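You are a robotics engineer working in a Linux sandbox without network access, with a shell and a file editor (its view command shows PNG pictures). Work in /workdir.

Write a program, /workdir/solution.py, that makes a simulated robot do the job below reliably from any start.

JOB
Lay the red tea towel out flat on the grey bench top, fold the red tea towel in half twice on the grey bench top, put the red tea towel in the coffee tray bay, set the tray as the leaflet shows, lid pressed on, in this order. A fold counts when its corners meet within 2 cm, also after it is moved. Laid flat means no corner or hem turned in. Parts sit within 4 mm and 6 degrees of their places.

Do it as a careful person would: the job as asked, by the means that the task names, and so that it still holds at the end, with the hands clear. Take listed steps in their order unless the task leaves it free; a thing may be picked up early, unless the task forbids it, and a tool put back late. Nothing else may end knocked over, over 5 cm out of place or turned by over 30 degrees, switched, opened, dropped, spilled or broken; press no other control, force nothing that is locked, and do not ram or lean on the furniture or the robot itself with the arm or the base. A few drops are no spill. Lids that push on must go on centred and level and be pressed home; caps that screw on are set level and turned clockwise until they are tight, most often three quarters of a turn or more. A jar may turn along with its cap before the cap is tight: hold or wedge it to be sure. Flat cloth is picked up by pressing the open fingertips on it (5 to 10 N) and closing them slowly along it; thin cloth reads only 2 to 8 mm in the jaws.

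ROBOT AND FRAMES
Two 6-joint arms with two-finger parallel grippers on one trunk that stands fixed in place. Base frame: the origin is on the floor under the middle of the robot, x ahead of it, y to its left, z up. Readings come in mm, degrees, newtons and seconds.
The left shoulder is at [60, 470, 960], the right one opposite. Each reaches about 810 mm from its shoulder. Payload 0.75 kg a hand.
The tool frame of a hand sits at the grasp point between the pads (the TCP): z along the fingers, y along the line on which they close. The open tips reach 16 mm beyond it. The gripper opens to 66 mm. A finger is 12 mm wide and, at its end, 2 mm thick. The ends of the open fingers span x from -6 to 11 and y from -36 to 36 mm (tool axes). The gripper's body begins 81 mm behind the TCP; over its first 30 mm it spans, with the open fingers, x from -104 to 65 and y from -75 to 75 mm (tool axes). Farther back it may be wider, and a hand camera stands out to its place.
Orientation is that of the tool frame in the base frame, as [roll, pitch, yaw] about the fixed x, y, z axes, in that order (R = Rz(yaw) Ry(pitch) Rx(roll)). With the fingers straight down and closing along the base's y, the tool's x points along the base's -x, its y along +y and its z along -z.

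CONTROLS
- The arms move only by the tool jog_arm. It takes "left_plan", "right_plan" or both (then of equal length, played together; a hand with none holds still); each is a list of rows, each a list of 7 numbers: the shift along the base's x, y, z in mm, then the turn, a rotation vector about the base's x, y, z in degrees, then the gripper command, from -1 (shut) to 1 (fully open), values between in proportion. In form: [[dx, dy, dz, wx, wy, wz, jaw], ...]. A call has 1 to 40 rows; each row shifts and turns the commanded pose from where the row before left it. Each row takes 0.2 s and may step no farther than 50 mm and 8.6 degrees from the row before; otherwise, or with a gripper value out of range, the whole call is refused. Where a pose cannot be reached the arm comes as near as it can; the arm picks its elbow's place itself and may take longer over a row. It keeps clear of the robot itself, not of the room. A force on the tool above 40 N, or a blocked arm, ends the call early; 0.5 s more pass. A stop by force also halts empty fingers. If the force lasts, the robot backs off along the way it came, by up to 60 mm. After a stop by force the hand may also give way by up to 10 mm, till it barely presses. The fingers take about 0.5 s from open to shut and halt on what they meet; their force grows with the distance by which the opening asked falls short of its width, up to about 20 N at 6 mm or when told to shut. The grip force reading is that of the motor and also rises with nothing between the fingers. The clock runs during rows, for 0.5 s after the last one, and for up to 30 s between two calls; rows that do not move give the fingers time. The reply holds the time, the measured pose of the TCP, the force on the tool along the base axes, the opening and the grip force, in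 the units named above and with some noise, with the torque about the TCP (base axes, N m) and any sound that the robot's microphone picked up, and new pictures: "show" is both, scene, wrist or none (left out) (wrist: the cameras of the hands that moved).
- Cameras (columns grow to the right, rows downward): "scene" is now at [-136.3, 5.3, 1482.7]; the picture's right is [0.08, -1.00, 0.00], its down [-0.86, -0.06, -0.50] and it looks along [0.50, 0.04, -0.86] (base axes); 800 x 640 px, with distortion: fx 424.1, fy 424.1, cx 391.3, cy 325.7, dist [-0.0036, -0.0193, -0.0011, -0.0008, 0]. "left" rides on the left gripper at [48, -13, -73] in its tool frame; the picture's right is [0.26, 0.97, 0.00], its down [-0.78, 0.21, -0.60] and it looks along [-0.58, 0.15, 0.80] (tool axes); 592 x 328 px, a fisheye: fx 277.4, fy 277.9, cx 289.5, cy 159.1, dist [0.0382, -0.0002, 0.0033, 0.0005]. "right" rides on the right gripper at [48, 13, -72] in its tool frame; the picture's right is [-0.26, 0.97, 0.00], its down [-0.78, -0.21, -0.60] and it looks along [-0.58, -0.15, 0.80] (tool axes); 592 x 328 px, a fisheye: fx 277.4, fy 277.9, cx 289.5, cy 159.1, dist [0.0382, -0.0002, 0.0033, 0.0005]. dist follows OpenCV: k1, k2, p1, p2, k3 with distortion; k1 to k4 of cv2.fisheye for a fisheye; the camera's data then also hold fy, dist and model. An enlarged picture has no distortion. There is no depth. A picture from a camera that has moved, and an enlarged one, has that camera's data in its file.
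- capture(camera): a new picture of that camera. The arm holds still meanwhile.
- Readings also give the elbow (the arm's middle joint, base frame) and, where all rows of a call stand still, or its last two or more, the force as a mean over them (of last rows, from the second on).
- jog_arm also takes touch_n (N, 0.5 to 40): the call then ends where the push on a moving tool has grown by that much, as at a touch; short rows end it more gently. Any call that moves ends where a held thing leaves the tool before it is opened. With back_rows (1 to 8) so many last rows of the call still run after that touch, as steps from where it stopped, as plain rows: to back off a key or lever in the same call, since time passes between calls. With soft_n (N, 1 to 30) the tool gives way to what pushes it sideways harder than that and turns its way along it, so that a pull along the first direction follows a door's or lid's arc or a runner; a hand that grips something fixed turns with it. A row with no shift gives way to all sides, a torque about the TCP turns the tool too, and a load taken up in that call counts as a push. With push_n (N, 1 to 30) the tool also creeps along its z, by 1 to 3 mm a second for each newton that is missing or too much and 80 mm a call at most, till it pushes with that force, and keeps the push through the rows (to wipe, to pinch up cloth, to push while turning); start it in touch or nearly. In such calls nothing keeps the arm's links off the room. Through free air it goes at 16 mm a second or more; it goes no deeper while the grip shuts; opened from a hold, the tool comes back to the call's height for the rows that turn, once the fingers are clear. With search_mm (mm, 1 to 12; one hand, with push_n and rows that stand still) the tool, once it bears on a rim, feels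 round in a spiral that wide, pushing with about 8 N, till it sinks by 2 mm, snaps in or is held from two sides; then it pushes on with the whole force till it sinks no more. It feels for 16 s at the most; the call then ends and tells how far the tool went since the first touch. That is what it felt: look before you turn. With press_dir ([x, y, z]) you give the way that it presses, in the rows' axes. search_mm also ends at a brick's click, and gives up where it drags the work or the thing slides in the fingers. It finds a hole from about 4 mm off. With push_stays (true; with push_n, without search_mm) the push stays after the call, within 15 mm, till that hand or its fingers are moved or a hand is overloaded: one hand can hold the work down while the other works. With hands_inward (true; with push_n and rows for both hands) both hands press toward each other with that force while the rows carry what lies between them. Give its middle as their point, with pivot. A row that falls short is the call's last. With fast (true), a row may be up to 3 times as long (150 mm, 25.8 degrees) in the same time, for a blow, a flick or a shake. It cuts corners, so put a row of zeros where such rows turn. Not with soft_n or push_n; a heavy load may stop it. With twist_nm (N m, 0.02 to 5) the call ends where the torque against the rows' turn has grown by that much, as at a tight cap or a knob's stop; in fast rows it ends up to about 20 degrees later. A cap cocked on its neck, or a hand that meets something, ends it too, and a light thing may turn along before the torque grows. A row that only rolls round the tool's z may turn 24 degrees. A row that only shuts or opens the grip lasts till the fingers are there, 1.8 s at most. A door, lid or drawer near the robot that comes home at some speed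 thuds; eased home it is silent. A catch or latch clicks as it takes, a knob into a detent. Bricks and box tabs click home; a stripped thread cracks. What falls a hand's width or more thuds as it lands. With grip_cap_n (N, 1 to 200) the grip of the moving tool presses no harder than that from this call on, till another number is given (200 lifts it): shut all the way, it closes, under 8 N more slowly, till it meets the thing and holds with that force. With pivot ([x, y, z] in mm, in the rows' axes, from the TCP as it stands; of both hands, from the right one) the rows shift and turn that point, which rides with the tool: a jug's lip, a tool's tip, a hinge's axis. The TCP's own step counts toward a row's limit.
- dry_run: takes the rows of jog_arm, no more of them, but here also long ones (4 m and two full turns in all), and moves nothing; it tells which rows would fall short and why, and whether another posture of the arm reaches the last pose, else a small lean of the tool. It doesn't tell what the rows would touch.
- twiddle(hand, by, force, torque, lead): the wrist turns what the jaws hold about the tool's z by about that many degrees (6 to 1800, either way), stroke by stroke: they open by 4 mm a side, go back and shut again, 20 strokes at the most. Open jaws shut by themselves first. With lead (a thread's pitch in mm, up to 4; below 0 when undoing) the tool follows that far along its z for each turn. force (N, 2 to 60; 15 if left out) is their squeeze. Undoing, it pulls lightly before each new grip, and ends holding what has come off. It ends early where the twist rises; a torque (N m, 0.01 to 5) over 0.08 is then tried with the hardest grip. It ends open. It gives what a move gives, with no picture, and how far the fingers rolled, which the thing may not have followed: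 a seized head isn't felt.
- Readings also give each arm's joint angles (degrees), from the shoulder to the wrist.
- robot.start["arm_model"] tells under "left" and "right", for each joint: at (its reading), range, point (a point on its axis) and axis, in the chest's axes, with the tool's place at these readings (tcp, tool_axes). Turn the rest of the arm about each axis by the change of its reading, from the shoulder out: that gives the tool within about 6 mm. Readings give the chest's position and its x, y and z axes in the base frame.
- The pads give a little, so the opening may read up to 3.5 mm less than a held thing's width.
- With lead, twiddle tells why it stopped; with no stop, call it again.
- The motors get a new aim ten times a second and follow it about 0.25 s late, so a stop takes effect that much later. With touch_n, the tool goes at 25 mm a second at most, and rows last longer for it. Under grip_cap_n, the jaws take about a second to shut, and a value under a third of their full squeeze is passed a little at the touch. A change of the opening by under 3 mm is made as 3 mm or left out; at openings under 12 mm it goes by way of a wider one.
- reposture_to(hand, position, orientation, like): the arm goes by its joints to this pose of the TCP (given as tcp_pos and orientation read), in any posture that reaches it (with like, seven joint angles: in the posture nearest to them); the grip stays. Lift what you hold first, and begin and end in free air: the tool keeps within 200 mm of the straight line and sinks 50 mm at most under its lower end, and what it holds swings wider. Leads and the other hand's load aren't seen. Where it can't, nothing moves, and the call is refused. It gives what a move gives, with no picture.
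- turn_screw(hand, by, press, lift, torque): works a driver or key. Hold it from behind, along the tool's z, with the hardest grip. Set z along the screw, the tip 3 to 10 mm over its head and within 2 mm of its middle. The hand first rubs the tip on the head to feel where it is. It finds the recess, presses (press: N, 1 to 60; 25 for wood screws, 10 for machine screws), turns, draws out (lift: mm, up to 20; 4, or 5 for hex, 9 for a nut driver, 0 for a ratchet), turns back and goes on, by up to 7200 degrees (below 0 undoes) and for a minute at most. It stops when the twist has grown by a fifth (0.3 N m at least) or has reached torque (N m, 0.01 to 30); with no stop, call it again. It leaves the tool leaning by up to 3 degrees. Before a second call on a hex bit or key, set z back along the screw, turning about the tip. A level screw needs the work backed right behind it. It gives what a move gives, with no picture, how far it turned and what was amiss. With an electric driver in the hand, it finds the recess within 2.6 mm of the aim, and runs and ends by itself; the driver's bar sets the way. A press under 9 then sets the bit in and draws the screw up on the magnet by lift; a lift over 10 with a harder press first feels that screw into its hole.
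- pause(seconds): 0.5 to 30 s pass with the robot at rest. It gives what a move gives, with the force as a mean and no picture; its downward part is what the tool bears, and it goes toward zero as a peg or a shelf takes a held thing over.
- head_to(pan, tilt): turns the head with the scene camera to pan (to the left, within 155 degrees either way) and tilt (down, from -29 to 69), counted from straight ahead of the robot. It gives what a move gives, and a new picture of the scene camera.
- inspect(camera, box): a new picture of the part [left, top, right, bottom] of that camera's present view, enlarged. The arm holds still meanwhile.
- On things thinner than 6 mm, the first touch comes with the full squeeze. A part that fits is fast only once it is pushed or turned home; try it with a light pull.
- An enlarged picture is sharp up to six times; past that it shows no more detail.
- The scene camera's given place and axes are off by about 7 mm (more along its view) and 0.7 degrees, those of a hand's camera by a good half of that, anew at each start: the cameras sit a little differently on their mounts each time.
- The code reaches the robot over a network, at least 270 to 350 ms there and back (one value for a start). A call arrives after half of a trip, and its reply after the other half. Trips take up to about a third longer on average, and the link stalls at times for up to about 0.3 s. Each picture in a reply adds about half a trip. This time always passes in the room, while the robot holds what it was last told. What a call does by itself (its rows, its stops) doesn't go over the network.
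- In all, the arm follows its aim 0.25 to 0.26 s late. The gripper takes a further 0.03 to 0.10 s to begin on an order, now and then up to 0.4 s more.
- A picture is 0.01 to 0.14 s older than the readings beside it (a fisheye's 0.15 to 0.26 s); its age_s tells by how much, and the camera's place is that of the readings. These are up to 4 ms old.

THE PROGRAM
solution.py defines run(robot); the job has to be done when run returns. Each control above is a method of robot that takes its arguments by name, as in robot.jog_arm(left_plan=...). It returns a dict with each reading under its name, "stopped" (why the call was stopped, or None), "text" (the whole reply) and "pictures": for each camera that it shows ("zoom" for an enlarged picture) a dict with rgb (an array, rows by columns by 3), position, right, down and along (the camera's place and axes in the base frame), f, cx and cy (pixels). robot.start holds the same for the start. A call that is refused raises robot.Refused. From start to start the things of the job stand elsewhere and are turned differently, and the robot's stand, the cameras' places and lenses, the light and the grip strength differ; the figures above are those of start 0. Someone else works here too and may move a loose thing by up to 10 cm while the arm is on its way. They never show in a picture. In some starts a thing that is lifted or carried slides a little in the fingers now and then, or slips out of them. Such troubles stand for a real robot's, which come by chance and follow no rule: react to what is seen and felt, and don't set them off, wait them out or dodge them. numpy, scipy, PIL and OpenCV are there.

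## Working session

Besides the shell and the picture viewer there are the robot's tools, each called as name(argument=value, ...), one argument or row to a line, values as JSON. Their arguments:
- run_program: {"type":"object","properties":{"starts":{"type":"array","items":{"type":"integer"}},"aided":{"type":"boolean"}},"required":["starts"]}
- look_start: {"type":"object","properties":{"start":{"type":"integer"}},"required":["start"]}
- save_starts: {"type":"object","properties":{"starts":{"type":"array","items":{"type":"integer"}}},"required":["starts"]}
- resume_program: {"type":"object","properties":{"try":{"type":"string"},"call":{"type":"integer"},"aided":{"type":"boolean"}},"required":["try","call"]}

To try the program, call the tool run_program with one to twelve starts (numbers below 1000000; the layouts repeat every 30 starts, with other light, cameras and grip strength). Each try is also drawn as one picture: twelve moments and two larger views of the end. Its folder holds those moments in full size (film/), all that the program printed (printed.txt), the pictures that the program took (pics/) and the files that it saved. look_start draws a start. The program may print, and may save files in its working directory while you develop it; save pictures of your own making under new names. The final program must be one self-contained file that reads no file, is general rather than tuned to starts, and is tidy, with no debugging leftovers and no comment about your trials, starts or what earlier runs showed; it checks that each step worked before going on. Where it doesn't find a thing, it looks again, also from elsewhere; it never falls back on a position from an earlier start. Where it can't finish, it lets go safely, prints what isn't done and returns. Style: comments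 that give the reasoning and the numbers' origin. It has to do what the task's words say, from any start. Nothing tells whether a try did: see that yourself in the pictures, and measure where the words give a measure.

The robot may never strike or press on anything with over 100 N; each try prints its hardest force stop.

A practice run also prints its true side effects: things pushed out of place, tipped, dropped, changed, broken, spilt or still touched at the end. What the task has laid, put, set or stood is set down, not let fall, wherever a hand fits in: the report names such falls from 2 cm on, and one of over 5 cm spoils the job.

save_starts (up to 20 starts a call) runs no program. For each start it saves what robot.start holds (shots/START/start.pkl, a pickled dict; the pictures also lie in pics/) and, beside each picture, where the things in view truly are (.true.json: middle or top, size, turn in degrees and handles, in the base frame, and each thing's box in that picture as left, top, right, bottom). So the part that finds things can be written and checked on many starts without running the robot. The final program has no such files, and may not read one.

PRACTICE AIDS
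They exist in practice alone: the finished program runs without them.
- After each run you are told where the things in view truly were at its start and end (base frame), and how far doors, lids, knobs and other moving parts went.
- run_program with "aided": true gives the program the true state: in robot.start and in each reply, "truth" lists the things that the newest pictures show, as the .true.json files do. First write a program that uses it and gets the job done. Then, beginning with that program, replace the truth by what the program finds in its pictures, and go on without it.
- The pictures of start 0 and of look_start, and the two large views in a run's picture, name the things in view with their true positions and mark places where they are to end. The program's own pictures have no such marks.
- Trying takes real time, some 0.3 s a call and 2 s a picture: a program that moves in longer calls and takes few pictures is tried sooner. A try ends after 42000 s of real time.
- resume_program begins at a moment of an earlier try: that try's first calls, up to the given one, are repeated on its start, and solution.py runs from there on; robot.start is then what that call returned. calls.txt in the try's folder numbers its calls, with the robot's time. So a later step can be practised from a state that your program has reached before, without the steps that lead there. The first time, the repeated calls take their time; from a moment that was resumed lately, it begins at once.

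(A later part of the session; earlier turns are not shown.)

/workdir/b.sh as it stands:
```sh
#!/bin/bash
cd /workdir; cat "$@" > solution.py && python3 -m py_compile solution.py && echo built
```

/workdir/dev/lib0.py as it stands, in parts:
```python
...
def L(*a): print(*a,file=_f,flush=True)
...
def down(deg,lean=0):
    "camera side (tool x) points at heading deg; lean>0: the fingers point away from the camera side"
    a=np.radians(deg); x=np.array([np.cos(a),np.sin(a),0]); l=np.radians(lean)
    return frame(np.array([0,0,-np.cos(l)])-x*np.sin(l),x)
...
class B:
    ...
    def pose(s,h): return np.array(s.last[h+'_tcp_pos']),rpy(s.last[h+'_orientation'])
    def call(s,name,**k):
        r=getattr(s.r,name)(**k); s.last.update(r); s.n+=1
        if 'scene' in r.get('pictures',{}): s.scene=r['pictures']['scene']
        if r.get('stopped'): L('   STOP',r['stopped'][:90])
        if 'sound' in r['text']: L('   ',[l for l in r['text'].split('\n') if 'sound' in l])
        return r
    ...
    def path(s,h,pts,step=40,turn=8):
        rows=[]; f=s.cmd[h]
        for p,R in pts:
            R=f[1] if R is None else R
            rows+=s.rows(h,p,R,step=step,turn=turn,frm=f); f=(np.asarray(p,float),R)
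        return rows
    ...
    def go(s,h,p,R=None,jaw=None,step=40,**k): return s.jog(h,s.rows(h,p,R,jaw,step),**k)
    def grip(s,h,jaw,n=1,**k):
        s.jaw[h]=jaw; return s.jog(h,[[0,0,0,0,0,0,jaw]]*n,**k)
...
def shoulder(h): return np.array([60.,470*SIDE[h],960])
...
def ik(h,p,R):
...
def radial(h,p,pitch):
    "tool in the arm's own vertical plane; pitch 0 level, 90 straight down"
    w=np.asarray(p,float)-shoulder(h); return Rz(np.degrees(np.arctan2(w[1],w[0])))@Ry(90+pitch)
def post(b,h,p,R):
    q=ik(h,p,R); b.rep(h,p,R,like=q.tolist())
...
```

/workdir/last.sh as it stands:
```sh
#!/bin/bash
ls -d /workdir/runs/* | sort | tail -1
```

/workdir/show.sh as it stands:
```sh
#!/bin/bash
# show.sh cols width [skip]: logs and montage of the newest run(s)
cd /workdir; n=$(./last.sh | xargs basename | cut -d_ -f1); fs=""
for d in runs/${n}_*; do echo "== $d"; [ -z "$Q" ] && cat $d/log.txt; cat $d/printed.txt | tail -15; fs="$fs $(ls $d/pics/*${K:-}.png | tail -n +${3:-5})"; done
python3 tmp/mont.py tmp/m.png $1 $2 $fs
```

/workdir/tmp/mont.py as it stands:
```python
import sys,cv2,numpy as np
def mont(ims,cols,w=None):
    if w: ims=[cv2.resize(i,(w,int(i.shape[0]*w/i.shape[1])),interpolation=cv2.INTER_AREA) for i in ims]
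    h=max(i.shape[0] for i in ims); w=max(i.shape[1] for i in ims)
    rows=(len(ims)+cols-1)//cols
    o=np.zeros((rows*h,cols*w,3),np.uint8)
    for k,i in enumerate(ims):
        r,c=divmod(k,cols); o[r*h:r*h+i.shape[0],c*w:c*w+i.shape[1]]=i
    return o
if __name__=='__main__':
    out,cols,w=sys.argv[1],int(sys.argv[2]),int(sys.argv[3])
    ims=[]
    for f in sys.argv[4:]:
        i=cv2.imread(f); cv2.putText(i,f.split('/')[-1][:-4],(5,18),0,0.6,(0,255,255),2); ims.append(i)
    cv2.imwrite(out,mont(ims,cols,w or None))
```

```bash
cd /workdir; ./show.sh 5 390
```

```text
== runs/009_start0
   STOP stopped in row 8 (left hand): the force on the tool changed by as much as was asked; the c
5 touch 9.8 cmd [395.7 523.  758.3] p [395.5, 521.6, 758.3] o [-179.1, 0.7, 134.5] F [0.3, -0.5, 1.9] w 49.0 0.1
6 pinch 18.3 cmd [395.7 523.  758. ] p [397.8, 522.9, 758.0] o [-179.6, 0.9, 134.5] F [-0.2, -0.4, 10.2] w 4.0 5.2
   q left [18.0, -27.5, 0.0, 93.5, 2.2, 50.2, -2.0] ik [ 19.4 -28.4   0.   92.3  -0.   51.1   0. ]
   q left [53.5, 11.4, 0.0, 52.9, 1.4, 31.5, -1.1] ik [54.1 11.5  0.  49.5 -0.  34.   0. ]
9 hold 30.7 cmd [ 400.    0. 1370.] p [407.3, -3.1, 1352.0] o [-177.8, 84.2, 128.0] F [-4.5, 6.5, -7.0] w 1.9 20.2
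10 wait towel ([411, -44, 1194], [[411, -52, 1133], [352, -61, 992], [399, 3, 1068], [398, -4, 1287]], 1362.0, 0.11, {})
11 wait towel ([412, -44, 1195], [[412, -51, 1133], [352, -57, 992], [399, 5, 1069], [398, -4, 1287]], 1362.0, 0.12, {})
12 wait towel ([411, -44, 1195], [[412, -51, 1133], [352, -58, 993], [399, 4, 1069], [398, -4, 1288]], 1362.0, 0.12, {})
14 pre 41.7 cmd [ 300.2 -131.1 1028.8] p [302.0, -132.5, 1025.4] o [-179.3, 84.3, -124.9] F [0.3, 0.8, 2.9] w 65.9 0.0
   q right [54.4, -8.8, 0.0, 146.1, 0.0, -41.5, -0.1] ik [ 54.7  -9.2   0.  146.2  -0.  -42.    0. ]
16  towel ([411, -44, 1196], [[412, -51, 1134], [352, -58, 993], [399, 4, 1069], [398, -4, 1288]], 1363.0, 0.12, {})
18 at 45.7 cmd [ 352.4  -53.3 1034.2] p [355.1, -58.4, 1013.8] o [-179.9, 82.6, -125.5] F [0.8, -1.3, -3.1] w 65.9 0.0
18  towel ([411, -45, 1196], [[412, -52, 1134], [352, -58, 993], [399, 4, 1070], [397, -4, 1288]], 1363.0, 0.12, {})
19 shut 48.0 cmd [ 352.4  -53.3 1034.2] p [354.8, -57.1, 1014.9] o [-178.7, 82.6, -124.1] F [-0.2, 1.9, 0.9] w 1.8 20.0
19  towel ([409, -43, 1196], [[409, -51, 1134], [345, -54, 997], [400, 6, 1070], [398, -4, 1288]], 1363.0, 0.12, {})
   q right [51.6, -2.6, 0.0, 94.1, -1.9, 6.0, 2.0] ik [51.  -3.6  0.  92.8  0.   5.8 -0. ]
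22 released towel ([382, -33, 1013], [[433, -63, 909], [394, -47, 1219], [406, 47, 978], [317, -59, 788]], 1244.0, 0.15, {})
23 hold 58.1 cmd [ 400.    0. 1370.] p [406.2, 1.9, 1353.8] o [-178.0, 83.4, -124.3] F [-3.4, -5.9, -5.9] w 1.8 20.3
24 wait towel ([394, 18, 1138], [[423, -28, 1033], [405, -4, 1344], [416, 97, 1106], [332, 19, 911]], 1369.0, 0.14, {})
25 wait towel ([394, 19, 1138], [[418, -31, 1033], [405, -3, 1344], [418, 99, 1106], [331, 21, 912]], 1369.0, 0.14, {})
26 wait towel ([395, 19, 1139], [[413, -33, 1034], [405, -3, 1344], [419, 98, 1106], [333, 28, 912]], 1370.0, 0.14, {})
28 pre 68.8 cmd [285.9 104.3 947.8] p [287.7, 104.8, 944.7] o [177.5, 84.5, 119.7] F [1.3, -0.5, 2.9] w 65.9 0.0
   q left [58.2, 11.5, 0.0, 146.3, 0.4, -62.3, -0.4] ik [ 58.3  11.1   0.  146.6  -0.  -62.7   0. ]
30  towel ([394, 19, 1139], [[420, -28, 1034], [405, -3, 1344], [416, 98, 1106], [331, 23, 912]], 1370.0, 0.14, {})
32 at 72.8 cmd [333.9  17.8 952.2] p [331.3, 22.9, 931.4] o [-178.8, 82.2, 123.1] F [-1.1, 1.5, -3.5] w 65.9 0.0
32  towel ([395, 17, 1139], [[420, -26, 1033], [405, -3, 1344], [417, 98, 1107], [350, 5, 911]], 1370.0, 0.13, {})
33 shut 74.4 cmd [333.9  17.8 952.2] p [330.8, 21.7, 932.1] o [-179.4, 82.3, 122.3] F [-0.2, 0.9, -3.1] w 0.0 15.8
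33  towel ([395, 21, 1139], [[413, -32, 1034], [405, -3, 1344], [416, 98, 1106], [334, 31, 912]], 1370.0, 0.13, {})
34 350 towel ([385, -52, 988], [[407, -101, 883], [396, -74, 1193], [415, 29, 956], [325, -49, 761]], 1219.0, 0.14, {})
36 400 towel ([387, -52, 988], [[406, -101, 883], [396, -74, 1193], [411, 22, 954], [326, -42, 761]], 1219.0, 0.14, {})
37  79.5 cmd [ 400.  280. 1150.] p [382.4, 225.0, 1093.1] o [178.4, 83.9, 143.4] F [3.7, -1.7, 0.5] w 0.0 15.9
37  79.5 cmd [ 400. -120. 1150.] p [402.2, -73.5, 1205.0] o [-176.8, 82.8, -127.6] F [3.9, 4.7, 1.5] w 1.8 20.2
== runs/009_start2
   STOP stopped in row 8 (left hand): the force on the tool changed by as much as was asked; the c
5 touch 11.2 cmd [338.4 231.9 758.9] p [336.6, 233.4, 758.9] o [-179.4, 1.1, -86.3] F [-1.1, 1.0, 2.7] w 50.0 0.1
6 pinch 19.7 cmd [338.4 231.9 759.6] p [338.3, 229.5, 759.6] o [-178.9, 0.4, -86.2] F [-1.7, -0.1, 9.7] w 8.4 27.3
   q left [18.6, -27.5, 0.0, 93.4, 2.4, 51.3, -1.9] ik [ 19.4 -28.4   0.   92.3  -0.   51.1   0. ]
   q left [53.2, 12.7, 0.0, 49.6, 3.6, 34.2, -3.2] ik [54.1 11.5  0.  49.5  0.  34.  -0. ]
9 hold 31.9 cmd [ 400.    0. 1370.] p [406.6, -5.6, 1355.9] o [-179.3, 83.5, 125.4] F [-4.6, 5.2, -5.7] w 2.1 10.4
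10 wait towel ([430, -33, 1134], [[467, -43, 915], [353, -60, 1138], [407, 1, 1311], [382, -52, 984]], 1357.0, 0.09, {})
11 wait towel ([430, -31, 1134], [[470, -36, 915], [353, -59, 1139], [407, 1, 1311], [381, -49, 984]], 1357.0, 0.09, {})
12 wait towel ([430, -30, 1134], [[470, -34, 916], [353, -59, 1139], [407, 1, 1311], [382, -48, 984]], 1357.0, 0.09, {})
14 pre 43.1 cmd [408.6 -99.3 951.8] p [406.9, -103.9, 942.4] o [-177.2, 83.3, -130.8] F [-2.9, -3.3, 1.7] w 66.1 0.0
   q right [46.6, 19.0, 0.0, 130.6, 0.3, -52.9, -0.5] ik [ 46.8  18.7   0.  129.8  -0.  -53.5   0. ]
16  towel ([430, -30, 1134], [[470, -34, 916], [353, -59, 1139], [407, 0, 1312], [382, -47, 984]], 1358.0, 0.09, {})
18 at 47.0 cmd [472.  -28.2 958.6] p [470.8, -32.7, 936.4] o [-179.3, 82.6, -132.7] F [-1.3, -2.9, -1.7] w 66.1 0.0
18  towel ([433, -26, 1135], [[482, -12, 918], [354, -61, 1139], [406, 0, 1311], [381, -46, 984]], 1358.0, 0.1, {})
19 shut 48.6 cmd [472.  -28.2 958.6] p [470.1, -32.0, 935.3] o [-178.9, 82.1, -132.1] F [-1.2, -1.5, -1.9] w 0.0 18.9
19  towel ([429, -30, 1134], [[464, -36, 915], [353, -58, 1139], [407, 0, 1312], [382, -45, 984]], 1358.0, 0.09, {})
   q right [51.0, -2.0, 0.0, 94.1, -1.7, 5.8, 1.9] ik [51.  -3.6  0.  92.8  0.   5.8 -0. ]
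22 released towel ([409, -52, 1117], [[314, -79, 1141], [387, -48, 1103], [446, -67, 934], [398, -54, 969]], 1264.0, 0.11, {})
23 hold 58.9 cmd [ 400.    0. 1370.] p [405.2, 2.4, 1353.5] o [179.5, 83.2, -126.5] F [-3.5, -6.3, -6.1] w 0.0 18.8
24 wait towel ([411, -1, 1246], [[318, -38, 1268], [388, 1, 1231], [456, -6, 1063], [401, 2, 1098]], 1392.0, 0.12, {})
25 wait towel ([411, 0, 1246], [[318, -38, 1268], [388, 1, 1232], [458, -4, 1064], [401, 3, 1098]], 1393.0, 0.12, {})
26 wait towel ([411, 0, 1247], [[318, -38, 1268], [388, 1, 1232], [457, -5, 1064], [402, 3, 1098]], 1393.0, 0.12, {})
28 pre 68.8 cmd [ 399.5   63.8 1099.8] p [399.2, 67.4, 1086.3] o [-178.3, 83.0, 131.8] F [-4.1, 2.8, -0.2] w 66.1 0.1
   q left [49.9, 1.4, 0.0, 118.1, 0.1, -22.5, 0.0] ik [ 50.1   1.1   0.  117.1  -0.  -23.1   0. ]
30  towel ([411, 0, 1247], [[318, -38, 1268], [388, 2, 1232], [457, -4, 1064], [401, 3, 1099]], 1393.0, 0.12, {})
32 at 73.0 cmd [ 456.5   -6.4 1108.3] p [458.4, -5.3, 1084.2] o [-178.2, 82.5, 131.8] F [-0.3, 2.6, -1.7] w 66.1 0.1
32  towel ([411, -1, 1247], [[318, -37, 1268], [387, 2, 1232], [457, -5, 1065], [409, -3, 1106]], 1393.0, 0.12, {})
33 shut 74.6 cmd [ 456.5   -6.4 1108.3] p [457.3, -6.7, 1085.9] o [179.9, 82.6, 129.6] F [-2.5, 1.9, 0.2] w 1.8 27.2
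33  towel ([412, 0, 1247], [[318, -38, 1269], [386, 5, 1232], [454, -2, 1066], [421, -2, 1105]], 1393.0, 0.12, {})
34 350 towel ([402, 232, 936], [[388, 97, 802], [375, 371, 975], [398, 231, 1123], [427, 359, 844]], 1158.0, 0.12, {})
36 400 towel ([404, 256, 930], [[415, 210, 741], [347, 287, 917], [397, 279, 1126], [396, 291, 802]], 1161.0, 0.11, {})
37  79.8 cmd [ 400.  280. 1150.] p [400.9, 276.1, 1142.5] o [178.8, 83.6, 149.4] F [2.4, -2.2, -0.1] w 1.8 27.0
37  79.8 cmd [ 400. -120. 1150.] p [403.4, -118.2, 1136.1] o [-177.6, 83.1, -131.9] F [3.4, 4.5, -0.2] w 0.0 19.3
```

View /workdir/tmp/m.png

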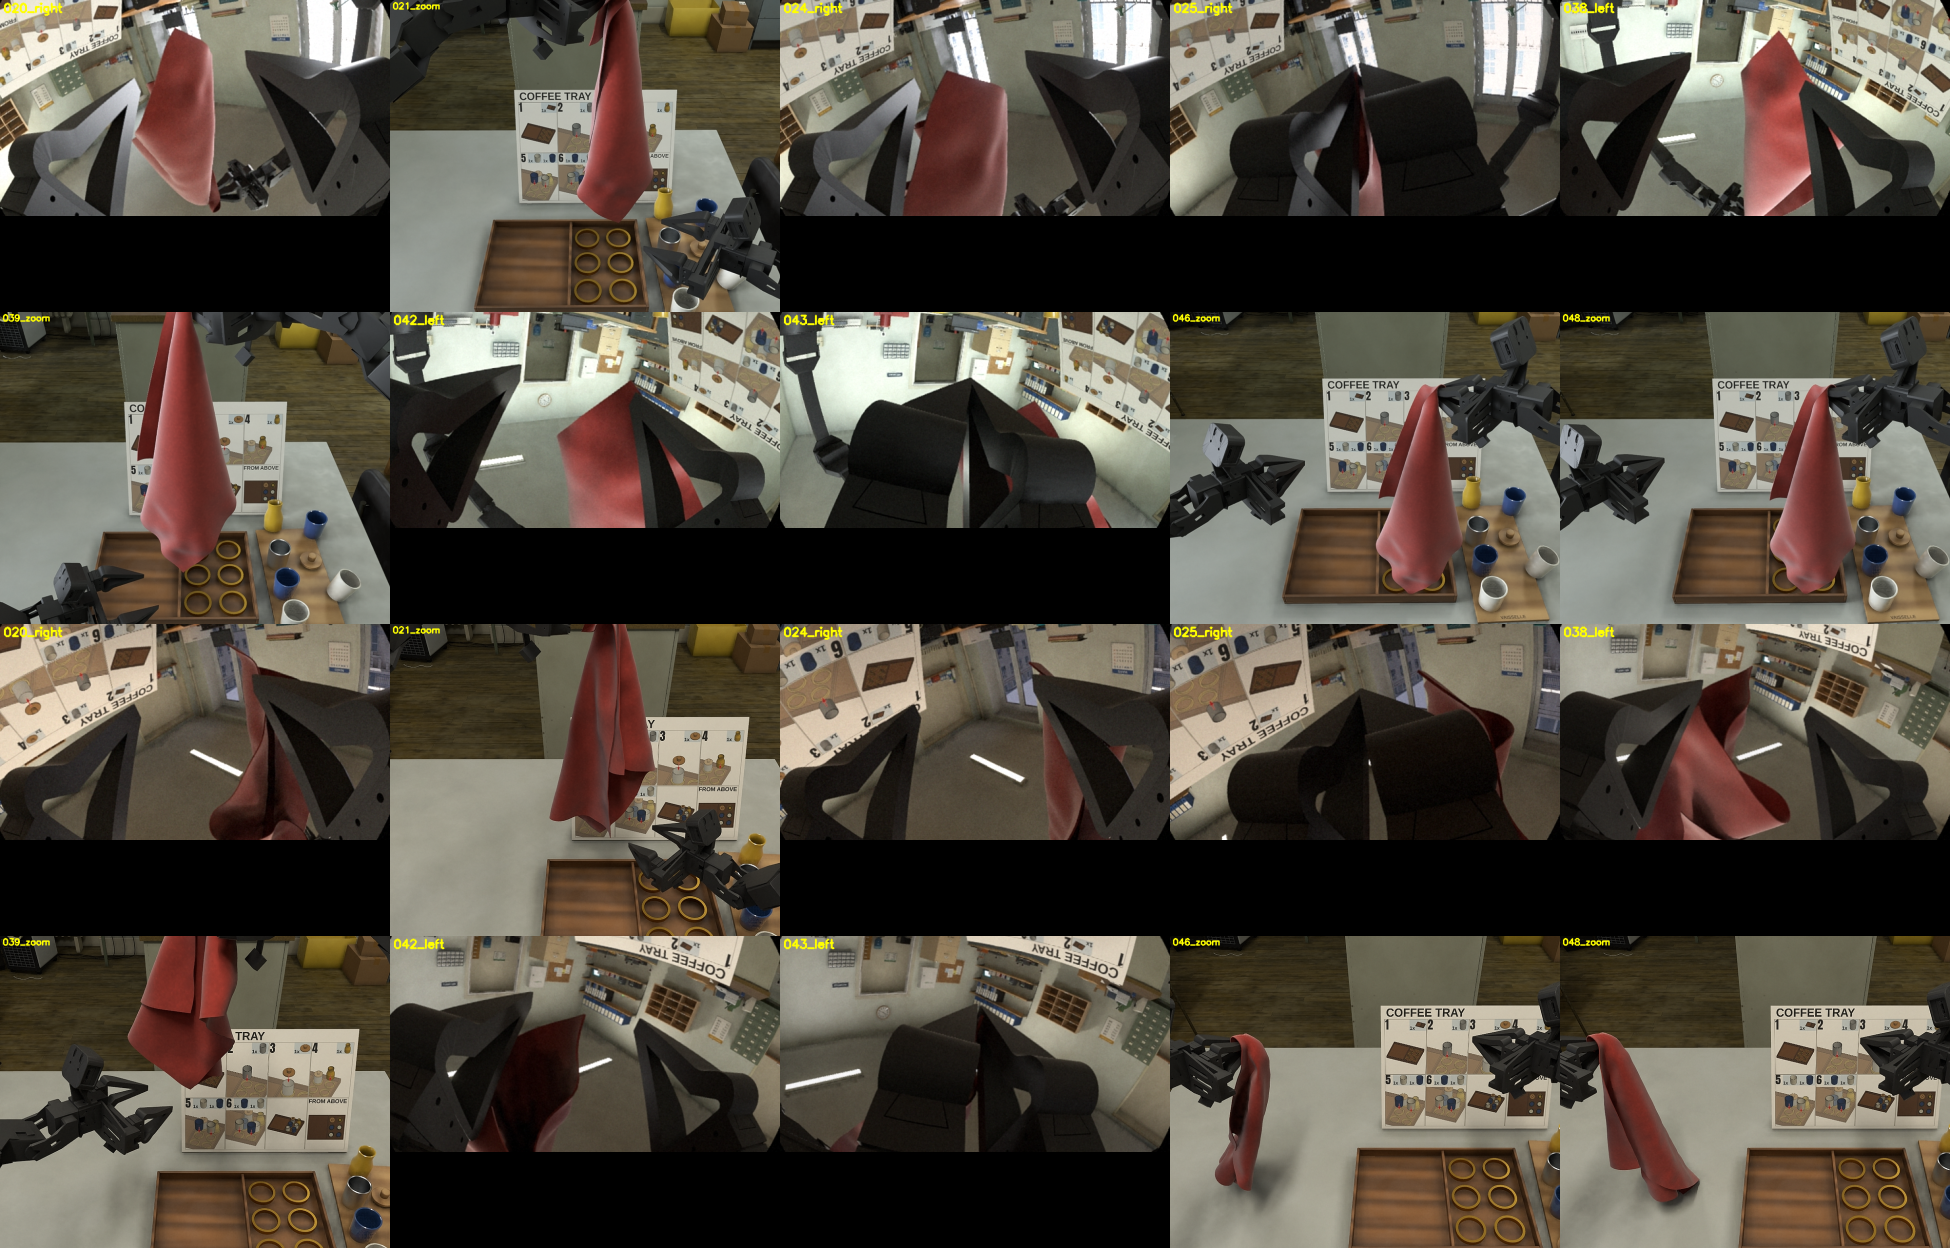

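```bash
cd /workdir && cat > dev/vis.py <<'E'
import numpy as np, cv2, json, pickle, glob, sys
from scipy.spatial.transform import Rotation as Rot
from scipy.optimize import least_squares
np.set_printoptions(precision=2,suppress=True,linewidth=160)
def load(f):
    p=json.load(open(f[:-4]+'.json'))
    for k in('position','right','down','along','dist'):
        if k in p: p[k]=np.array(p[k],float)
    p['rgb']=cv2.imread(f)[:,:,::-1].copy(); return p
def axes(p): return np.column_stack([p['right'],p['down'],p['along']])
def project(p,P):
    d=(np.asarray(P,float)-p['position'])@axes(p); m=p.get('model')
    if m=='fisheye':
        r=np.hypot(d[...,0],d[...,1])+1e-9; t=np.arctan2(r,d[...,2]); k=p['dist']
        s=t*(1+k[0]*t**2+k[1]*t**4+k[2]*t**6+k[3]*t**8)/r; x,y=d[...,0]*s,d[...,1]*s
    else:
        x,y=d[...,0]/d[...,2],d[...,1]/d[...,2]
        if m=='radial':
            k1,k2,p1,p2,k3=p['dist']; r2=x*x+y*y; s=1+k1*r2+k2*r2**2+k3*r2**3
            x,y=x*s+2*p1*x*y+p2*(r2+2*x*x),y*s+p1*(r2+2*y*y)+2*p2*x*y
    return np.stack([p['cx']+p['f']*x,p['cy']+p.get('fy',p['f'])*y],-1)
def rays(p,uv):
    uv=np.asarray(uv,float); x=(uv[...,0]-p['cx'])/p['f']; y=(uv[...,1]-p['cy'])/p.get('fy',p['f']); m=p.get('model')
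    if m=='fisheye':
        r=np.hypot(x,y)+1e-9; t=r.copy(); k=p['dist']
        for _ in range(8): t=r/(1+k[0]*t**2+k[1]*t**4+k[2]*t**6+k[3]*t**8)
        d=np.stack([x/r*np.sin(t),y/r*np.sin(t),np.cos(t)],-1)
    else:
        if m=='radial':
            k1,k2,p1,p2,k3=p['dist']; x0,y0=x,y
            for _ in range(8):
                r2=x*x+y*y; s=1+k1*r2+k2*r2**2+k3*r2**3
                x,y=(x0-2*p1*x*y-p2*(r2+2*x*x))/s,(y0-p1*(r2+2*y*y)-2*p2*x*y)/s
        d=np.stack([x,y,np.ones_like(x)],-1); d/=np.linalg.norm(d,axis=-1,keepdims=True)
    return d@axes(p).T
def onplane(p,uv,z):
    d=rays(p,uv); return p['position']+d*((z-p['position'][2])/d[...,2])[...,None]
def topview(p,x0,x1,y0,y1,z,s=1):
    X,Y=np.meshgrid(np.arange(x1,x0,-1/s),np.arange(y1,y0,-1/s),indexing='ij')
    u=project(p,np.stack([X,Y,np.full_like(X,z)],-1)).astype(np.float32)
    return cv2.remap(p['rgb'],u[...,0],u[...,1],cv2.INTER_LINEAR)
def moved(p,w,t):
    q=dict(p); R=Rot.from_rotvec(w,degrees=True).as_matrix()
    for k in('right','down','along'): q[k]=R@p[k]
    q['position']=p['position']+t; return q
def save(f,im): cv2.imwrite(f,im[:,:,::-1])
E
cat > tmp/a.py <<'E'
import sys; sys.path.insert(0,'dev'); from vis import *
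p=load('runs/005_start0/pics/008_zoom.png')
im=p['rgb']
o=np.vstack([np.hstack([cv2.resize(im[y-30:y+50,x-40:x+40],None,fx=5,fy=5,interpolation=cv2.INTER_CUBIC) for x,y in((120,160),(680,160),(60,490),(720,490))]),cv2.resize(im[370:500,400:720],None,fx=5,fy=5,interpolation=cv2.INTER_CUBIC)])
save('tmp/m.png',o)
f=im.astype(float); r,g,b=f[...,0],f[...,1],f[...,2]
m=((g-b)/(r+1)>0.42)&(g>85)
n,lab,st,c=cv2.connectedComponentsWithStats(m.astype(np.uint8))
for i in range(1,n):
    if st[i,4]>500 and st[i,0]<700:
        ys,xs=np.nonzero(lab==i); P=onplane(p,np.column_stack([xs,ys]),755)[:,:2]
        s=least_squares(lambda v:np.linalg.norm(P-v[:2],axis=1)-v[2],[*P.mean(0),28]).x; rr=np.linalg.norm(P-s[:2],axis=1)
        print(s,np.percentile(rr,[2,98]))
for uv,z in(((117,152),770),((685,151),770),((50,490),770),((727,485),770),((58,516),740),((722,514),740)): print(uv,onplane(p,uv,z))
E
python3 tmp/a.py
```

```text
[518.58 -81.49  27.87] [25.59 30.1 ]
[441.61  -4.21  27.84] [25.66 29.95]
[441.9  -82.13  27.92] [25.57 30.22]
[364.9   -4.7   27.93] [25.71 30.05]
[365.21 -82.74  27.92] [25.6  30.15]
(117, 152) [564.98 236.92 770.  ]
(685, 151) [ 566.24 -131.83  770.  ]
(50, 490) [312.08 234.63 770.  ]
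(727, 485) [ 315.59 -133.58  770.  ]
(58, 516) [313.39 236.81 740.  ]
(722, 514) [ 315.03 -134.4   740.  ]
```

View /workdir/tmp/m.png

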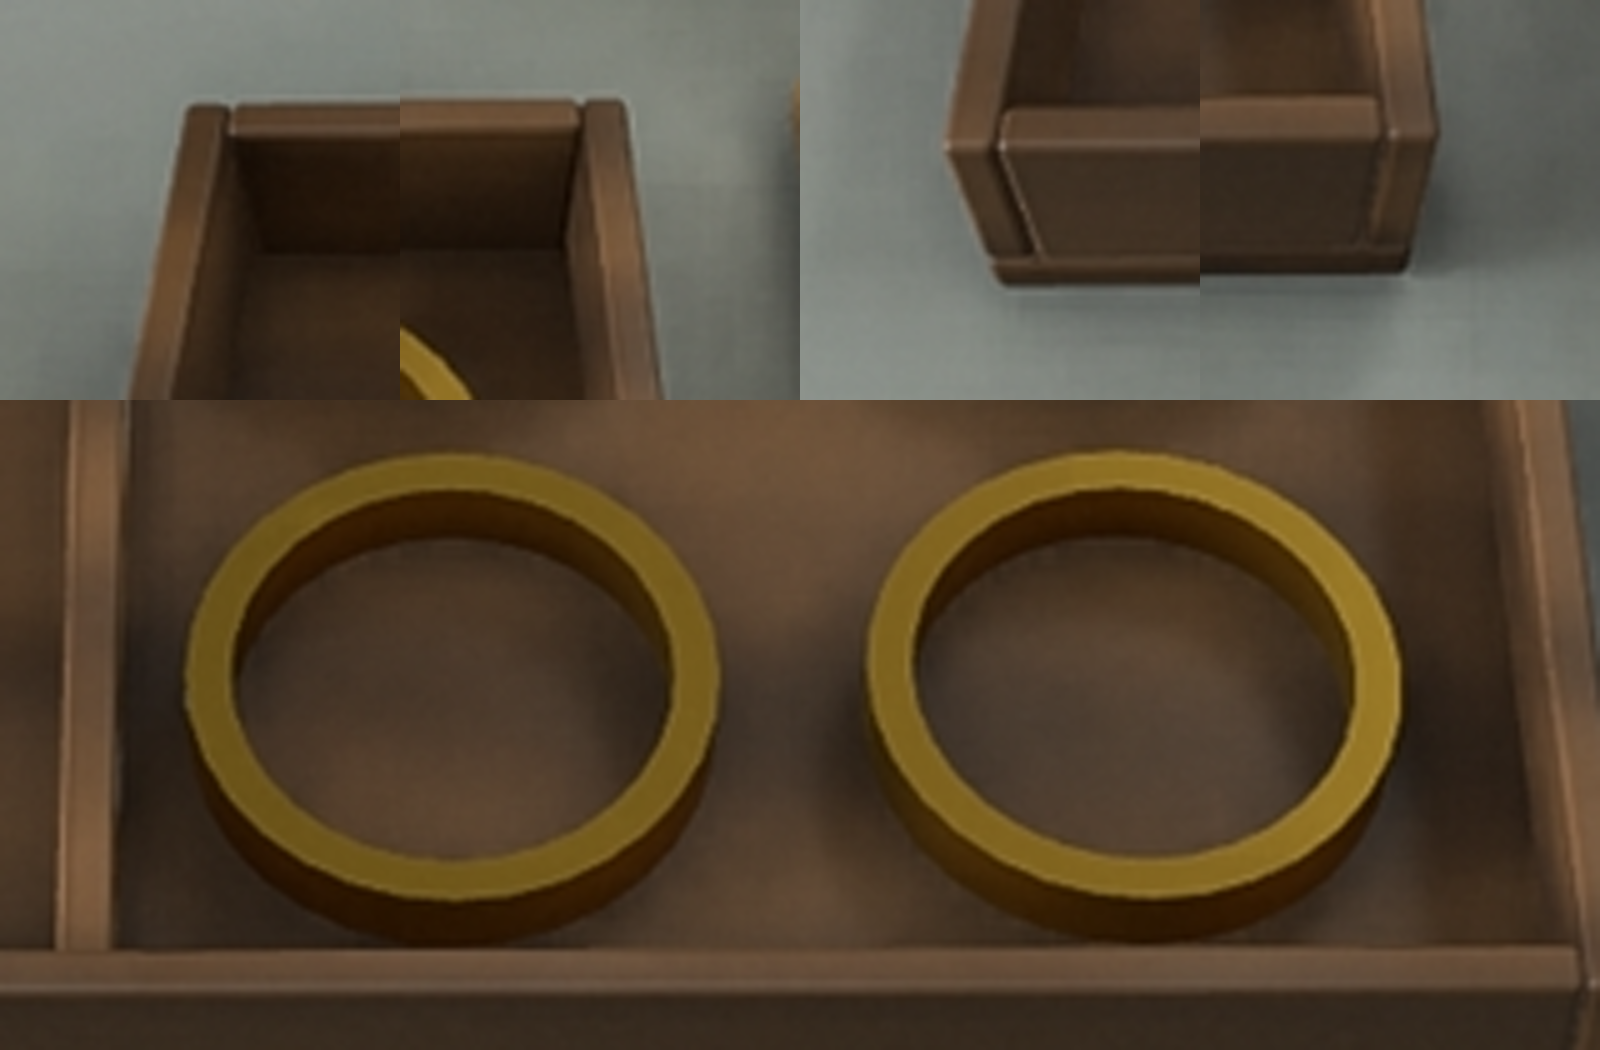

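```bash
cd /workdir && cat > dev/e.py <<'E'
def run(robot):
    b=B(robot); h='right'
    t=[x for x in robot.start['truth'] if x['name']=='coffee tray bay'][0]; c=np.array(t['top'])+[0,-83-95,10]
    post(b,'left',[300,600,1050],radial('left',[300,600,1050],90))
    rng=np.random.default_rng(1); data=[]
    base=np.degrees(np.arctan2(*(c-shoulder(h))[1::-1]))
    poses=[(180,0,0,90),(180,0,0,140),(180,0,0,90),(225,0,0,90),(270,0,0,90),(315,0,0,90),(135,0,0,90),(90,0,0,90),(180+base,25,0,110),(180+base,45,0,140),(180+base,-20,0,100),(180+base,0,25,110),(180+base,0,-25,110),(180+base,25,20,110),(180,0,0,90),(180,0,0,200)]
    b.go(h,[c[0],c[1]-100,1050],down(180))
    for hd,lean,side,z in poses:
        R=down(hd,lean); R=R@Rot.from_euler('x',side,degrees=True).as_matrix()
        p=c-R[:,2]*z-R[:,0]*15+rng.normal(0,4,3)
        if ik(h,p,R) is None or ik(h,p,R)[1]>66: L('skip',hd,lean); continue
        q0=b.last[h+'_joint angles']
        if Rot.from_matrix(R@b.cmd[h][1].T).magnitude()>2.2: b.go(h,b.cmd[h][0],down(200))
        b.go(h,p,R); b.grip(h,1,2)
        pic=b.call('capture',camera=h)['pictures'][h]
        data.append(dict(pic=pic,q=b.last[h+'_joint angles'],q0=q0,pose=b.pose(h),cmd=b.cmd[h],c=c))
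    pickle.dump(data,open('cal.pkl','wb'))
E
./b.sh dev/lib0.py dev/e.py
```

```text
built
```

run_program(
  starts=[2,7,3],
  aided=true,
)

```text
start 2: the program ran to its end; ended at 71 s after 52 calls; force stops 0; side effects: none; picture: runs/010_start2/film.png
truly, at the start (base frame, mm): red tea towel middle [332.0, 327.0, 761.0], its own corners [[353.0, 397.0, 743.0], [428.0, 305.0, 763.0], [341.0, 194.0, 741.0], [248.0, 415.0, 741.0]], 26% lying open; grey bench top top [575.0, 10.0, 740.0], turned -90.0 degrees; coffee tray bay top [395.0, -17.0, 745.0], turned -90.0 degrees; espresso cup middle [280.0, -345.0, 777.0], turned -94.0 degrees; espresso cup middle [364.0, -351.0, 777.0], turned -94.0 degrees; espresso cup middle [275.0, -429.0, 777.0], turned -94.0 degrees; espresso cup middle [345.0, -438.0, 777.0], turned 4.0 degrees; sugar pot middle [448.0, -356.0, 779.0], turned -94.0 degrees; milk flask middle [535.0, -395.0, 786.0], turned 73.0 degrees; sugar pot lid middle [455.0, -427.0, 762.0], turned 178.0 degrees; coffee tray middle [395.0, -100.0, 755.0], turned -90.0 degrees; crockery board middle [397.0, -395.0, 744.0], turned -94.0 degrees; leaflet middle [705.0, -180.0, 873.0], turned -90.0 degrees
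truly, at the end (base frame, mm): red tea towel middle [332.0, 327.0, 761.0], its own corners [[353.0, 397.0, 743.0], [428.0, 305.0, 763.0], [341.0, 194.0, 741.0], [248.0, 415.0, 741.0]], 26% lying open; grey bench top top [575.0, 10.0, 740.0], turned -90.0 degrees; coffee tray bay top [395.0, -17.0, 745.0], turned -90.0 degrees; espresso cup middle [280.0, -345.0, 777.0], turned -94.0 degrees; espresso cup middle [364.0, -351.0, 777.0], turned -94.0 degrees; espresso cup middle [275.0, -429.0, 777.0], turned -94.0 degrees; espresso cup middle [345.0, -438.0, 777.0], turned 4.0 degrees; sugar pot middle [448.0, -356.0, 779.0], turned -94.0 degrees; milk flask middle [535.0, -395.0, 786.0], turned 73.0 degrees; sugar pot lid middle [455.0, -427.0, 762.0], turned 178.0 degrees; coffee tray middle [395.0, -100.0, 755.0], turned -90.0 degrees; crockery board middle [397.0, -395.0, 744.0], turned -94.0 degrees; leaflet middle [705.0, -180.0, 873.0], turned -90.0 degrees

start 7: the program ran to its end; ended at 71 s after 51 calls; force stops 0; side effects: none; picture: runs/010_start7/film.png
truly, at the start (base frame, mm): red tea towel middle [429.0, 237.0, 763.0], its own corners [[457.0, 295.0, 756.0], [516.0, 193.0, 782.0], [414.0, 199.0, 805.0], [359.0, 314.0, 742.0]], 23% lying open; grey bench top top [575.0, -40.0, 740.0], turned -90.0 degrees; coffee tray bay top [395.0, -67.0, 745.0], turned -90.0 degrees; espresso cup middle [289.0, -430.0, 777.0], turned 126.0 degrees; espresso cup middle [364.0, -399.0, 777.0], turned -88.0 degrees; espresso cup middle [298.0, -531.0, 774.0], turned -76.0 degrees; espresso cup middle [387.0, -483.0, 777.0], turned -109.0 degrees; sugar pot middle [448.0, -396.0, 779.0], turned -88.0 degrees; milk flask middle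 [529.0, -394.0, 786.0], turned -88.0 degrees; sugar pot lid middle [487.0, -486.0, 762.0], turned 32.0 degrees; coffee tray middle [395.0, -150.0, 755.0], turned -90.0 degrees; crockery board middle [401.0, -440.0, 744.0], turned -88.0 degrees; leaflet middle [708.0, -238.0, 873.0], turned -91.0 degrees
truly, at the end (base frame, mm): red tea towel middle [429.0, 237.0, 763.0], its own corners [[457.0, 295.0, 756.0], [516.0, 193.0, 782.0], [414.0, 199.0, 805.0], [359.0, 314.0, 742.0]], 23% lying open; grey bench top top [575.0, -40.0, 740.0], turned -90.0 degrees; coffee tray bay top [395.0, -67.0, 745.0], turned -90.0 degrees; espresso cup middle [289.0, -430.0, 777.0], turned 126.0 degrees; espresso cup middle [364.0, -399.0, 777.0], turned -88.0 degrees; espresso cup middle [298.0, -531.0, 774.0], turned -76.0 degrees; espresso cup middle [387.0, -483.0, 777.0], turned -109.0 degrees; sugar pot middle [448.0, -396.0, 779.0], turned -88.0 degrees; milk flask middle [529.0, -394.0, 786.0], turned -88.0 degrees; sugar pot lid middle [487.0, -486.0, 762.0], turned 32.0 degrees; coffee tray middle [395.0, -150.0, 755.0], turned -90.0 degrees; crockery board middle [401.0, -440.0, 744.0], turned -88.0 degrees; leaflet middle [708.0, -238.0, 873.0], turned -91.0 degrees

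start 3: the program ran to its end; ended at 72 s after 51 calls; force stops 0; side effects: none; picture: runs/010_start3/film.png
truly, at the start (base frame, mm): red tea towel middle [438.0, 255.0, 762.0], its own corners [[495.0, 318.0, 759.0], [527.0, 190.0, 765.0], [367.0, 120.0, 741.0], [398.0, 354.0, 742.0]], 29% lying open; grey bench top top [625.0, -40.0, 740.0], turned -90.0 degrees; coffee tray bay top [445.0, -67.0, 745.0], turned -90.0 degrees; espresso cup middle [338.0, -392.0, 777.0], turned -92.0 degrees; espresso cup middle [422.0, -396.0, 777.0], turned -92.0 degrees; espresso cup middle [337.0, -486.0, 777.0], turned -120.0 degrees; espresso cup middle [419.0, -480.0, 777.0], turned -92.0 degrees; sugar pot middle [506.0, -399.0, 779.0], turned -92.0 degrees; milk flask middle [600.0, -443.0, 786.0], turned -97.0 degrees; sugar pot lid middle [503.0, -483.0, 762.0], turned -92.0 degrees; coffee tray middle [445.0, -150.0, 755.0], turned -90.0 degrees; crockery board middle [456.0, -439.0, 744.0], turned -92.0 degrees; leaflet middle [759.0, -237.0, 873.0], turned -91.0 degrees
truly, at the end (base frame, mm): red tea towel middle [438.0, 255.0, 762.0], its own corners [[495.0, 318.0, 759.0], [527.0, 190.0, 765.0], [367.0, 120.0, 741.0], [398.0, 354.0, 742.0]], 29% lying open; grey bench top top [625.0, -40.0, 740.0], turned -90.0 degrees; coffee tray bay top [445.0, -67.0, 745.0], turned -90.0 degrees; espresso cup middle [338.0, -392.0, 777.0], turned -92.0 degrees; espresso cup middle [422.0, -396.0, 777.0], turned -92.0 degrees; espresso cup middle [337.0, -486.0, 777.0], turned -120.0 degrees; espresso cup middle [419.0, -480.0, 777.0], turned -92.0 degrees; sugar pot middle [506.0, -399.0, 779.0], turned -92.0 degrees; milk flask middle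 [600.0, -443.0, 786.0], turned -97.0 degrees; sugar pot lid middle [503.0, -483.0, 762.0], turned -92.0 degrees; coffee tray middle [445.0, -150.0, 755.0], turned -90.0 degrees; crockery board middle [456.0, -439.0, 744.0], turned -92.0 degrees; leaflet middle [759.0, -237.0, 873.0], turned -91.0 degrees
```

```bash
cd /workdir; cat runs/010*/log.txt; cat > tmp/a.py <<'E'
import sys; sys.path.insert(0,'dev'); sys.path.insert(0,'tmp'); from vis import *; from mont import mont
from scipy.ndimage import map_coordinates, gaussian_filter
from scipy.optimize import minimize
ims=[]; out={}
for d in sorted(glob.glob('runs/010_*')):
    D=pickle.load(open(d+'/cal.pkl','rb')); print(d)
    for k,e in enumerate(D):
        p=e['pic']; c=e['c']; f=p['rgb'].astype(float); r,g,b=f[...,0],f[...,1],f[...,2]
        Y=np.clip((g-b)-0.33*r,0,None)*(r>g); Y=Y/np.percentile(Y,99.3); Y=np.clip(Y,0,1)
        a=np.linspace(0,2*np.pi,48,endpoint=False)
        P=np.vstack([c+[i*78,j*39,0]+np.column_stack([np.cos(a),np.sin(a),0*a])*27.9 for i in(-1,0,1) for j in(-1,1)])
        def cam(v):
            q=moved(p,v[:3],0); R=Rot.from_rotvec(v[:3],degrees=True).as_matrix(); q['position']=c+R@(p['position']-c)+v[3:]; return q
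        def cost(v,G):
            u=project(cam(v),P); return -map_coordinates(G,[u[:,1],u[:,0]],order=1).mean()
        G=gaussian_filter(Y,3)
        v=min((np.array([0,0,w,x,y,0.]) for w in(-5,0,5) for x in range(-32,33,4) for y in range(-32,33,4)),key=lambda v:cost(v,G))
        for s in(4,2,1):
            G=gaussian_filter(Y,s); v=minimize(cost,v,args=(G,),method='BFGS',options=dict(eps=0.02)).x
        q=cam(v); R=Rot.from_rotvec(v[:3],degrees=True).as_matrix(); tp=q['position']+R@(e['pose'][0]-p['position'])
        e['true']=q; e['score']=-cost(v,G)
        print(k,'q',np.round(e['q']).astype(int),'rot(tool)',(e['pose'][1].T@v[:3]).round(1),'tcp',(tp-e['pose'][0]).round(1),'tool',(e['pose'][1].T@(tp-e['pose'][0])).round(1),'%.2f'%e['score'])
        im=p['rgb'].copy()
        for u in project(q,P): cv2.circle(im,(int(u[0]),int(u[1])),1,(0,255,0),-1)
        if k in(0,4,9,11): ims.append(im[:,:,::-1])
    out[d]=D
pickle.dump(out,open('tmp/cal.pkl','wb'))
cv2.imwrite('tmp/m.png',mont(ims,4,480))
E
python3 tmp/a.py
```

```text
runs/010_start2
0 q [38 26  0 95  0 59 38] rot(tool) [-2.5  2.4  0.6] tcp [ 0.7 -4.6  1.5] tool [-0.7 -4.6 -1.5] 0.47
1 q [39 22  0 93  0 66 38] rot(tool) [-1.8  0.9  0.3] tcp [-3.9 -2.5  0.4] tool [ 3.9 -2.5 -0.3] 0.54
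2 q [39 26  0 95  0 59 38] rot(tool) [-0. -0.  0.] tcp [-4.  -0.1  0. ] tool [ 4.  -0.1 -0. ] 0.44
3 q [39 26  0 94  1 60 -7] rot(tool) [-2.3 -0.5  0.8] tcp [-0.6 -1.7  1.4] tool [ 1.7 -0.8 -1.4] 0.51
4 q [ 40  27   0  95   1  60 -50] rot(tool) [-3.  -2.4  0.5] tcp [ 1.8 -1.2  2.9] tool [ 1.1 -1.7 -3. ] 0.47
5 q [ 41  27   0  96   1  60 -94] rot(tool) [-1.1 -1.3  1.2] tcp [-3.   4.7  1. ] tool [-5.5 -1.1 -1. ] 0.45
6 q [38 25  0 99 -1 57 83] rot(tool) [0.5 3.9 1.1] tcp [-0.5 -5.1  1.9] tool [-3.2 -4.  -1.8] 0.52
7 q [ 39  24   0  99  -1  58 129] rot(tool) [3.1 1.5 0.9] tcp [-2.6 -2.2  2.5] tool [-2.3 -2.6 -2.4] 0.45
8 q [ 39   5   0 129   4  21  -3] rot(tool) [-0.6  0.2  2.2] tcp [ 2.8 -5.7  0.4] tool [ 1.1 -6.2 -1.1] 0.55
9 q [ 39  -1   0 142  28   3 -28] rot(tool) [-0.  -0.6  2.1] tcp [ 1.3 -3.7  0.8] tool [ 0.6 -3.6 -1.5] 0.50
10 q [ 38  65   0  29   0 115  -1] rot(tool) [-0.  -0.9 -1.5] tcp [-3.2 -0.   1. ] tool [2.6 2.  0.3] 0.32
11 q [ 53  41   0  72 -21  83  21] rot(tool) [-3.5  1.8 -0.6] tcp [-0.7 -6.2 -0.1] tool [ 4.2 -3.9  2.6] 0.50
12 q [ 24  38   0  77  22  82 -24] rot(tool) [-4.5 -0.6 -1.2] tcp [ 7.5 -0.4  6.7] tool [-4.2 -1.5 -9. ] 0.44
13 q [ 54  18   0 113 -33  44  44] rot(tool) [-1.4  2.4  1.5] tcp [  1.2 -11.2   0.3] tool [ 5.4 -9.8  1.2] 0.51
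14 q [36 32  0 85  5 69 33] rot(tool) [-3.2  2.7 -0.1] tcp [ 1.7 -3.8  3. ] tool [-1.2 -3.8 -3.3] 0.48
15 q [36 28  0 74  5 87 35] rot(tool) [-3.2  3.2 -0.9] tcp [ 1.9 -4.   5.8] tool [-0.9 -4.1 -6. ] 0.55
runs/010_start3
0 q [30 29  0 90  0 61 29] rot(tool) [ 0.6 -0.6  2.2] tcp [ 1.  -3.2 -5.5] tool [-1.  -3.2  5.5] 0.50
1 q [30 25  0 88  0 68 30] rot(tool) [-0.3  0.5  1.9] tcp [ 1.5 -5.5 -0.6] tool [-1.5 -5.5  0.6] 0.51
2 q [30 28  0 91  0 61 30] rot(tool) [-0.5  0.8  1.7] tcp [ 1.3 -5.  -1.1] tool [-1.3 -5.   1. ] 0.48
3 q [ 30  29   0  90   1  61 -15] rot(tool) [-0.3  1.2  2.2] tcp [ 4.7 -2.4 -5. ] tool [-1.7 -5.1  4.9] 0.42
4 q [ 31  29   0  92   2  61 -59] rot(tool) [0.2 1.3 2.9] tcp [ 2.3 -0.3 -3.5] tool [ 0.3 -2.4  3.4] 0.49
5 q [  32   28    0   93    1   61 -103] rot(tool) [-0.6  0.4  2.7] tcp [ 1.8  0.9 -5.3] tool [ 0.7 -2.2  5.2] 0.50
6 q [29 27  0 95  0 58 74] rot(tool) [-0.6  1.1  2.4] tcp [-0.2 -4.4 -2.3] tool [-2.9 -3.3  2.4] 0.49
7 q [ 30  27   0  96  -2  60 120] rot(tool) [ 0.3 -0.5  2.6] tcp [-0.9 -2.1 -5.4] tool [-1.9 -0.9  5.4] 0.47
8 q [ 30   8   0 127   3  21  -3] rot(tool) [ 0.9 -0.6  2.3] tcp [ 2.3  0.7 -7.7] tool [ 1.  -0.7  7.9] 0.54
9 q [ 30   1   0 140  21   3 -21] rot(tool) [-0.2  0.5  2.2] tcp [ 0.4  0.5 -0.6] tool [-0.1  0.3  0.9] 0.47
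10 q [ 30  70   0  18   0 119  -1] rot(tool) [-1.6  0.5  2.4] tcp [ 2.9 -6.2 -1.5] tool [-0.  -6.8  1.5] 0.41
11 q [ 44  42   0  71 -22  82  20] rot(tool) [-0.3  0.4  2.1] tcp [ 5.3 -4.8 -0.1] tool [-2.5 -6.2  2.5] 0.47
12 q [ 14  39   0  76  23  81 -23] rot(tool) [1.1 0.8 3. ] tcp [ 0.3  0.5 -5.5] tool [-1.1 -2.2  5. ] 0.41
13 q [ 45  19   0 112 -35  42  45] rot(tool) [1.6 1.5 4.5] tcp [5.4 3.1 0. ] tool [-5.9  0.7  1.8] 0.35
14 q [28 34  0 83  4 69 26] rot(tool) [-0.   0.5  2.3] tcp [ 1.7 -4.  -4.1] tool [-2.1 -4.1  3.9] 0.48
15 q [28 29  0 71  3 87 28] rot(tool) [0.3 0.5 2.6] tcp [ 2.7 -5.2 -0.8] tool [-2.8 -5.2  0.4] 0.56
runs/010_start7
0 q [ 33  21   0 103   0  56  33] rot(tool) [-1.6 -1.9  4.3] tcp [-4.7  4.4  1. ] tool [ 4.7  4.4 -1. ] 0.53
1 q [ 33  17   0 101   0  63  33] rot(tool) [-3.2 -1.7  3.8] tcp [-5.6  1.9  1.9] tool [ 5.7  1.9 -1.8] 0.59
2 q [ 33  21   0 104   0  55  33] rot(tool) [-2.7 -1.7  4.1] tcp [-4.7  1.9  1.2] tool [ 4.7  1.9 -1.2] 0.55
3 q [ 34  22   0 102   1  56 -12] rot(tool) [-0.9 -3.   4. ] tcp [-2.5  1.7  1.1] tool [ 0.6  3.  -1.1] 0.47
4 q [ 35  22   0 103   2  56 -55] rot(tool) [ 0.7 -2.6  4.1] tcp [-0.7  2.4  2.4] tool [-2.4  0.8 -2.4] 0.52
5 q [  35   22    0  104    1   56 -100] rot(tool) [ 2.1 -1.3  4. ] tcp [0.2 4.2 2.5] tool [-2.9 -3.  -2.6] 0.52
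6 q [ 33  20   0 106  -1  54  78] rot(tool) [-2.9  1.7  4.2] tcp [-4.   2.6  2.4] tool [ 4.6 -1.  -2.5] 0.58
7 q [ 33  20   0 107  -1  55 124] rot(tool) [-0.2  1.   4. ] tcp [-2.3  8.3  1.4] tool [ 8.3 -2.3 -1.7] 0.53
8 q [ 34   1   0 136   3  19  -3] rot(tool) [ 0.6 -4.7  4.4] tcp [-4.  -1.5 -1.6] tool [ 4.4  1.  -0.3] 0.52
9 q [ 34  -5   0 148  19   2 -18] rot(tool) [ 2.3 -5.3  4.2] tcp [-1.6 -3.2 -5. ] tool [ 5.4 -1.7  2.2] 0.46
10 q [ 33  54   0  49   0 105  -1] rot(tool) [-2.6 -0.2  2.8] tcp [ 0.3  4.2 -0.4] tool [-2.5  3.3 -0.9] 0.43
11 q [ 49  37   0  81 -21  80  23] rot(tool) [-3.4  0.6  3. ] tcp [-4.9  4.9  2.5] tool [ 2.1  5.2 -4.8] 0.49
12 q [ 18  34   0  85  22  79 -26] rot(tool) [-0.7 -2.7  3.6] tcp [1.7 0.4 2.5] tool [-1.2  0.6 -2.7] 0.45
13 q [ 50  15   0 119 -34  43  47] rot(tool) [-1.5 -1.8  4.5] tcp [-10.    1.8  -2.9] tool [ 8.1  6.6 -1.5] 0.53
14 q [30 29  0 92  5 67 28] rot(tool) [-0.8 -0.3  4.7] tcp [-0.1  5.8  0.3] tool [ 0.2  5.8 -0.3] 0.50
15 q [31 23  0 82  5 85 30] rot(tool) [-3.3 -0.9  3.3] tcp [-3.3  2.5  4. ] tool [ 3.9  2.5 -3.4] 0.64
```

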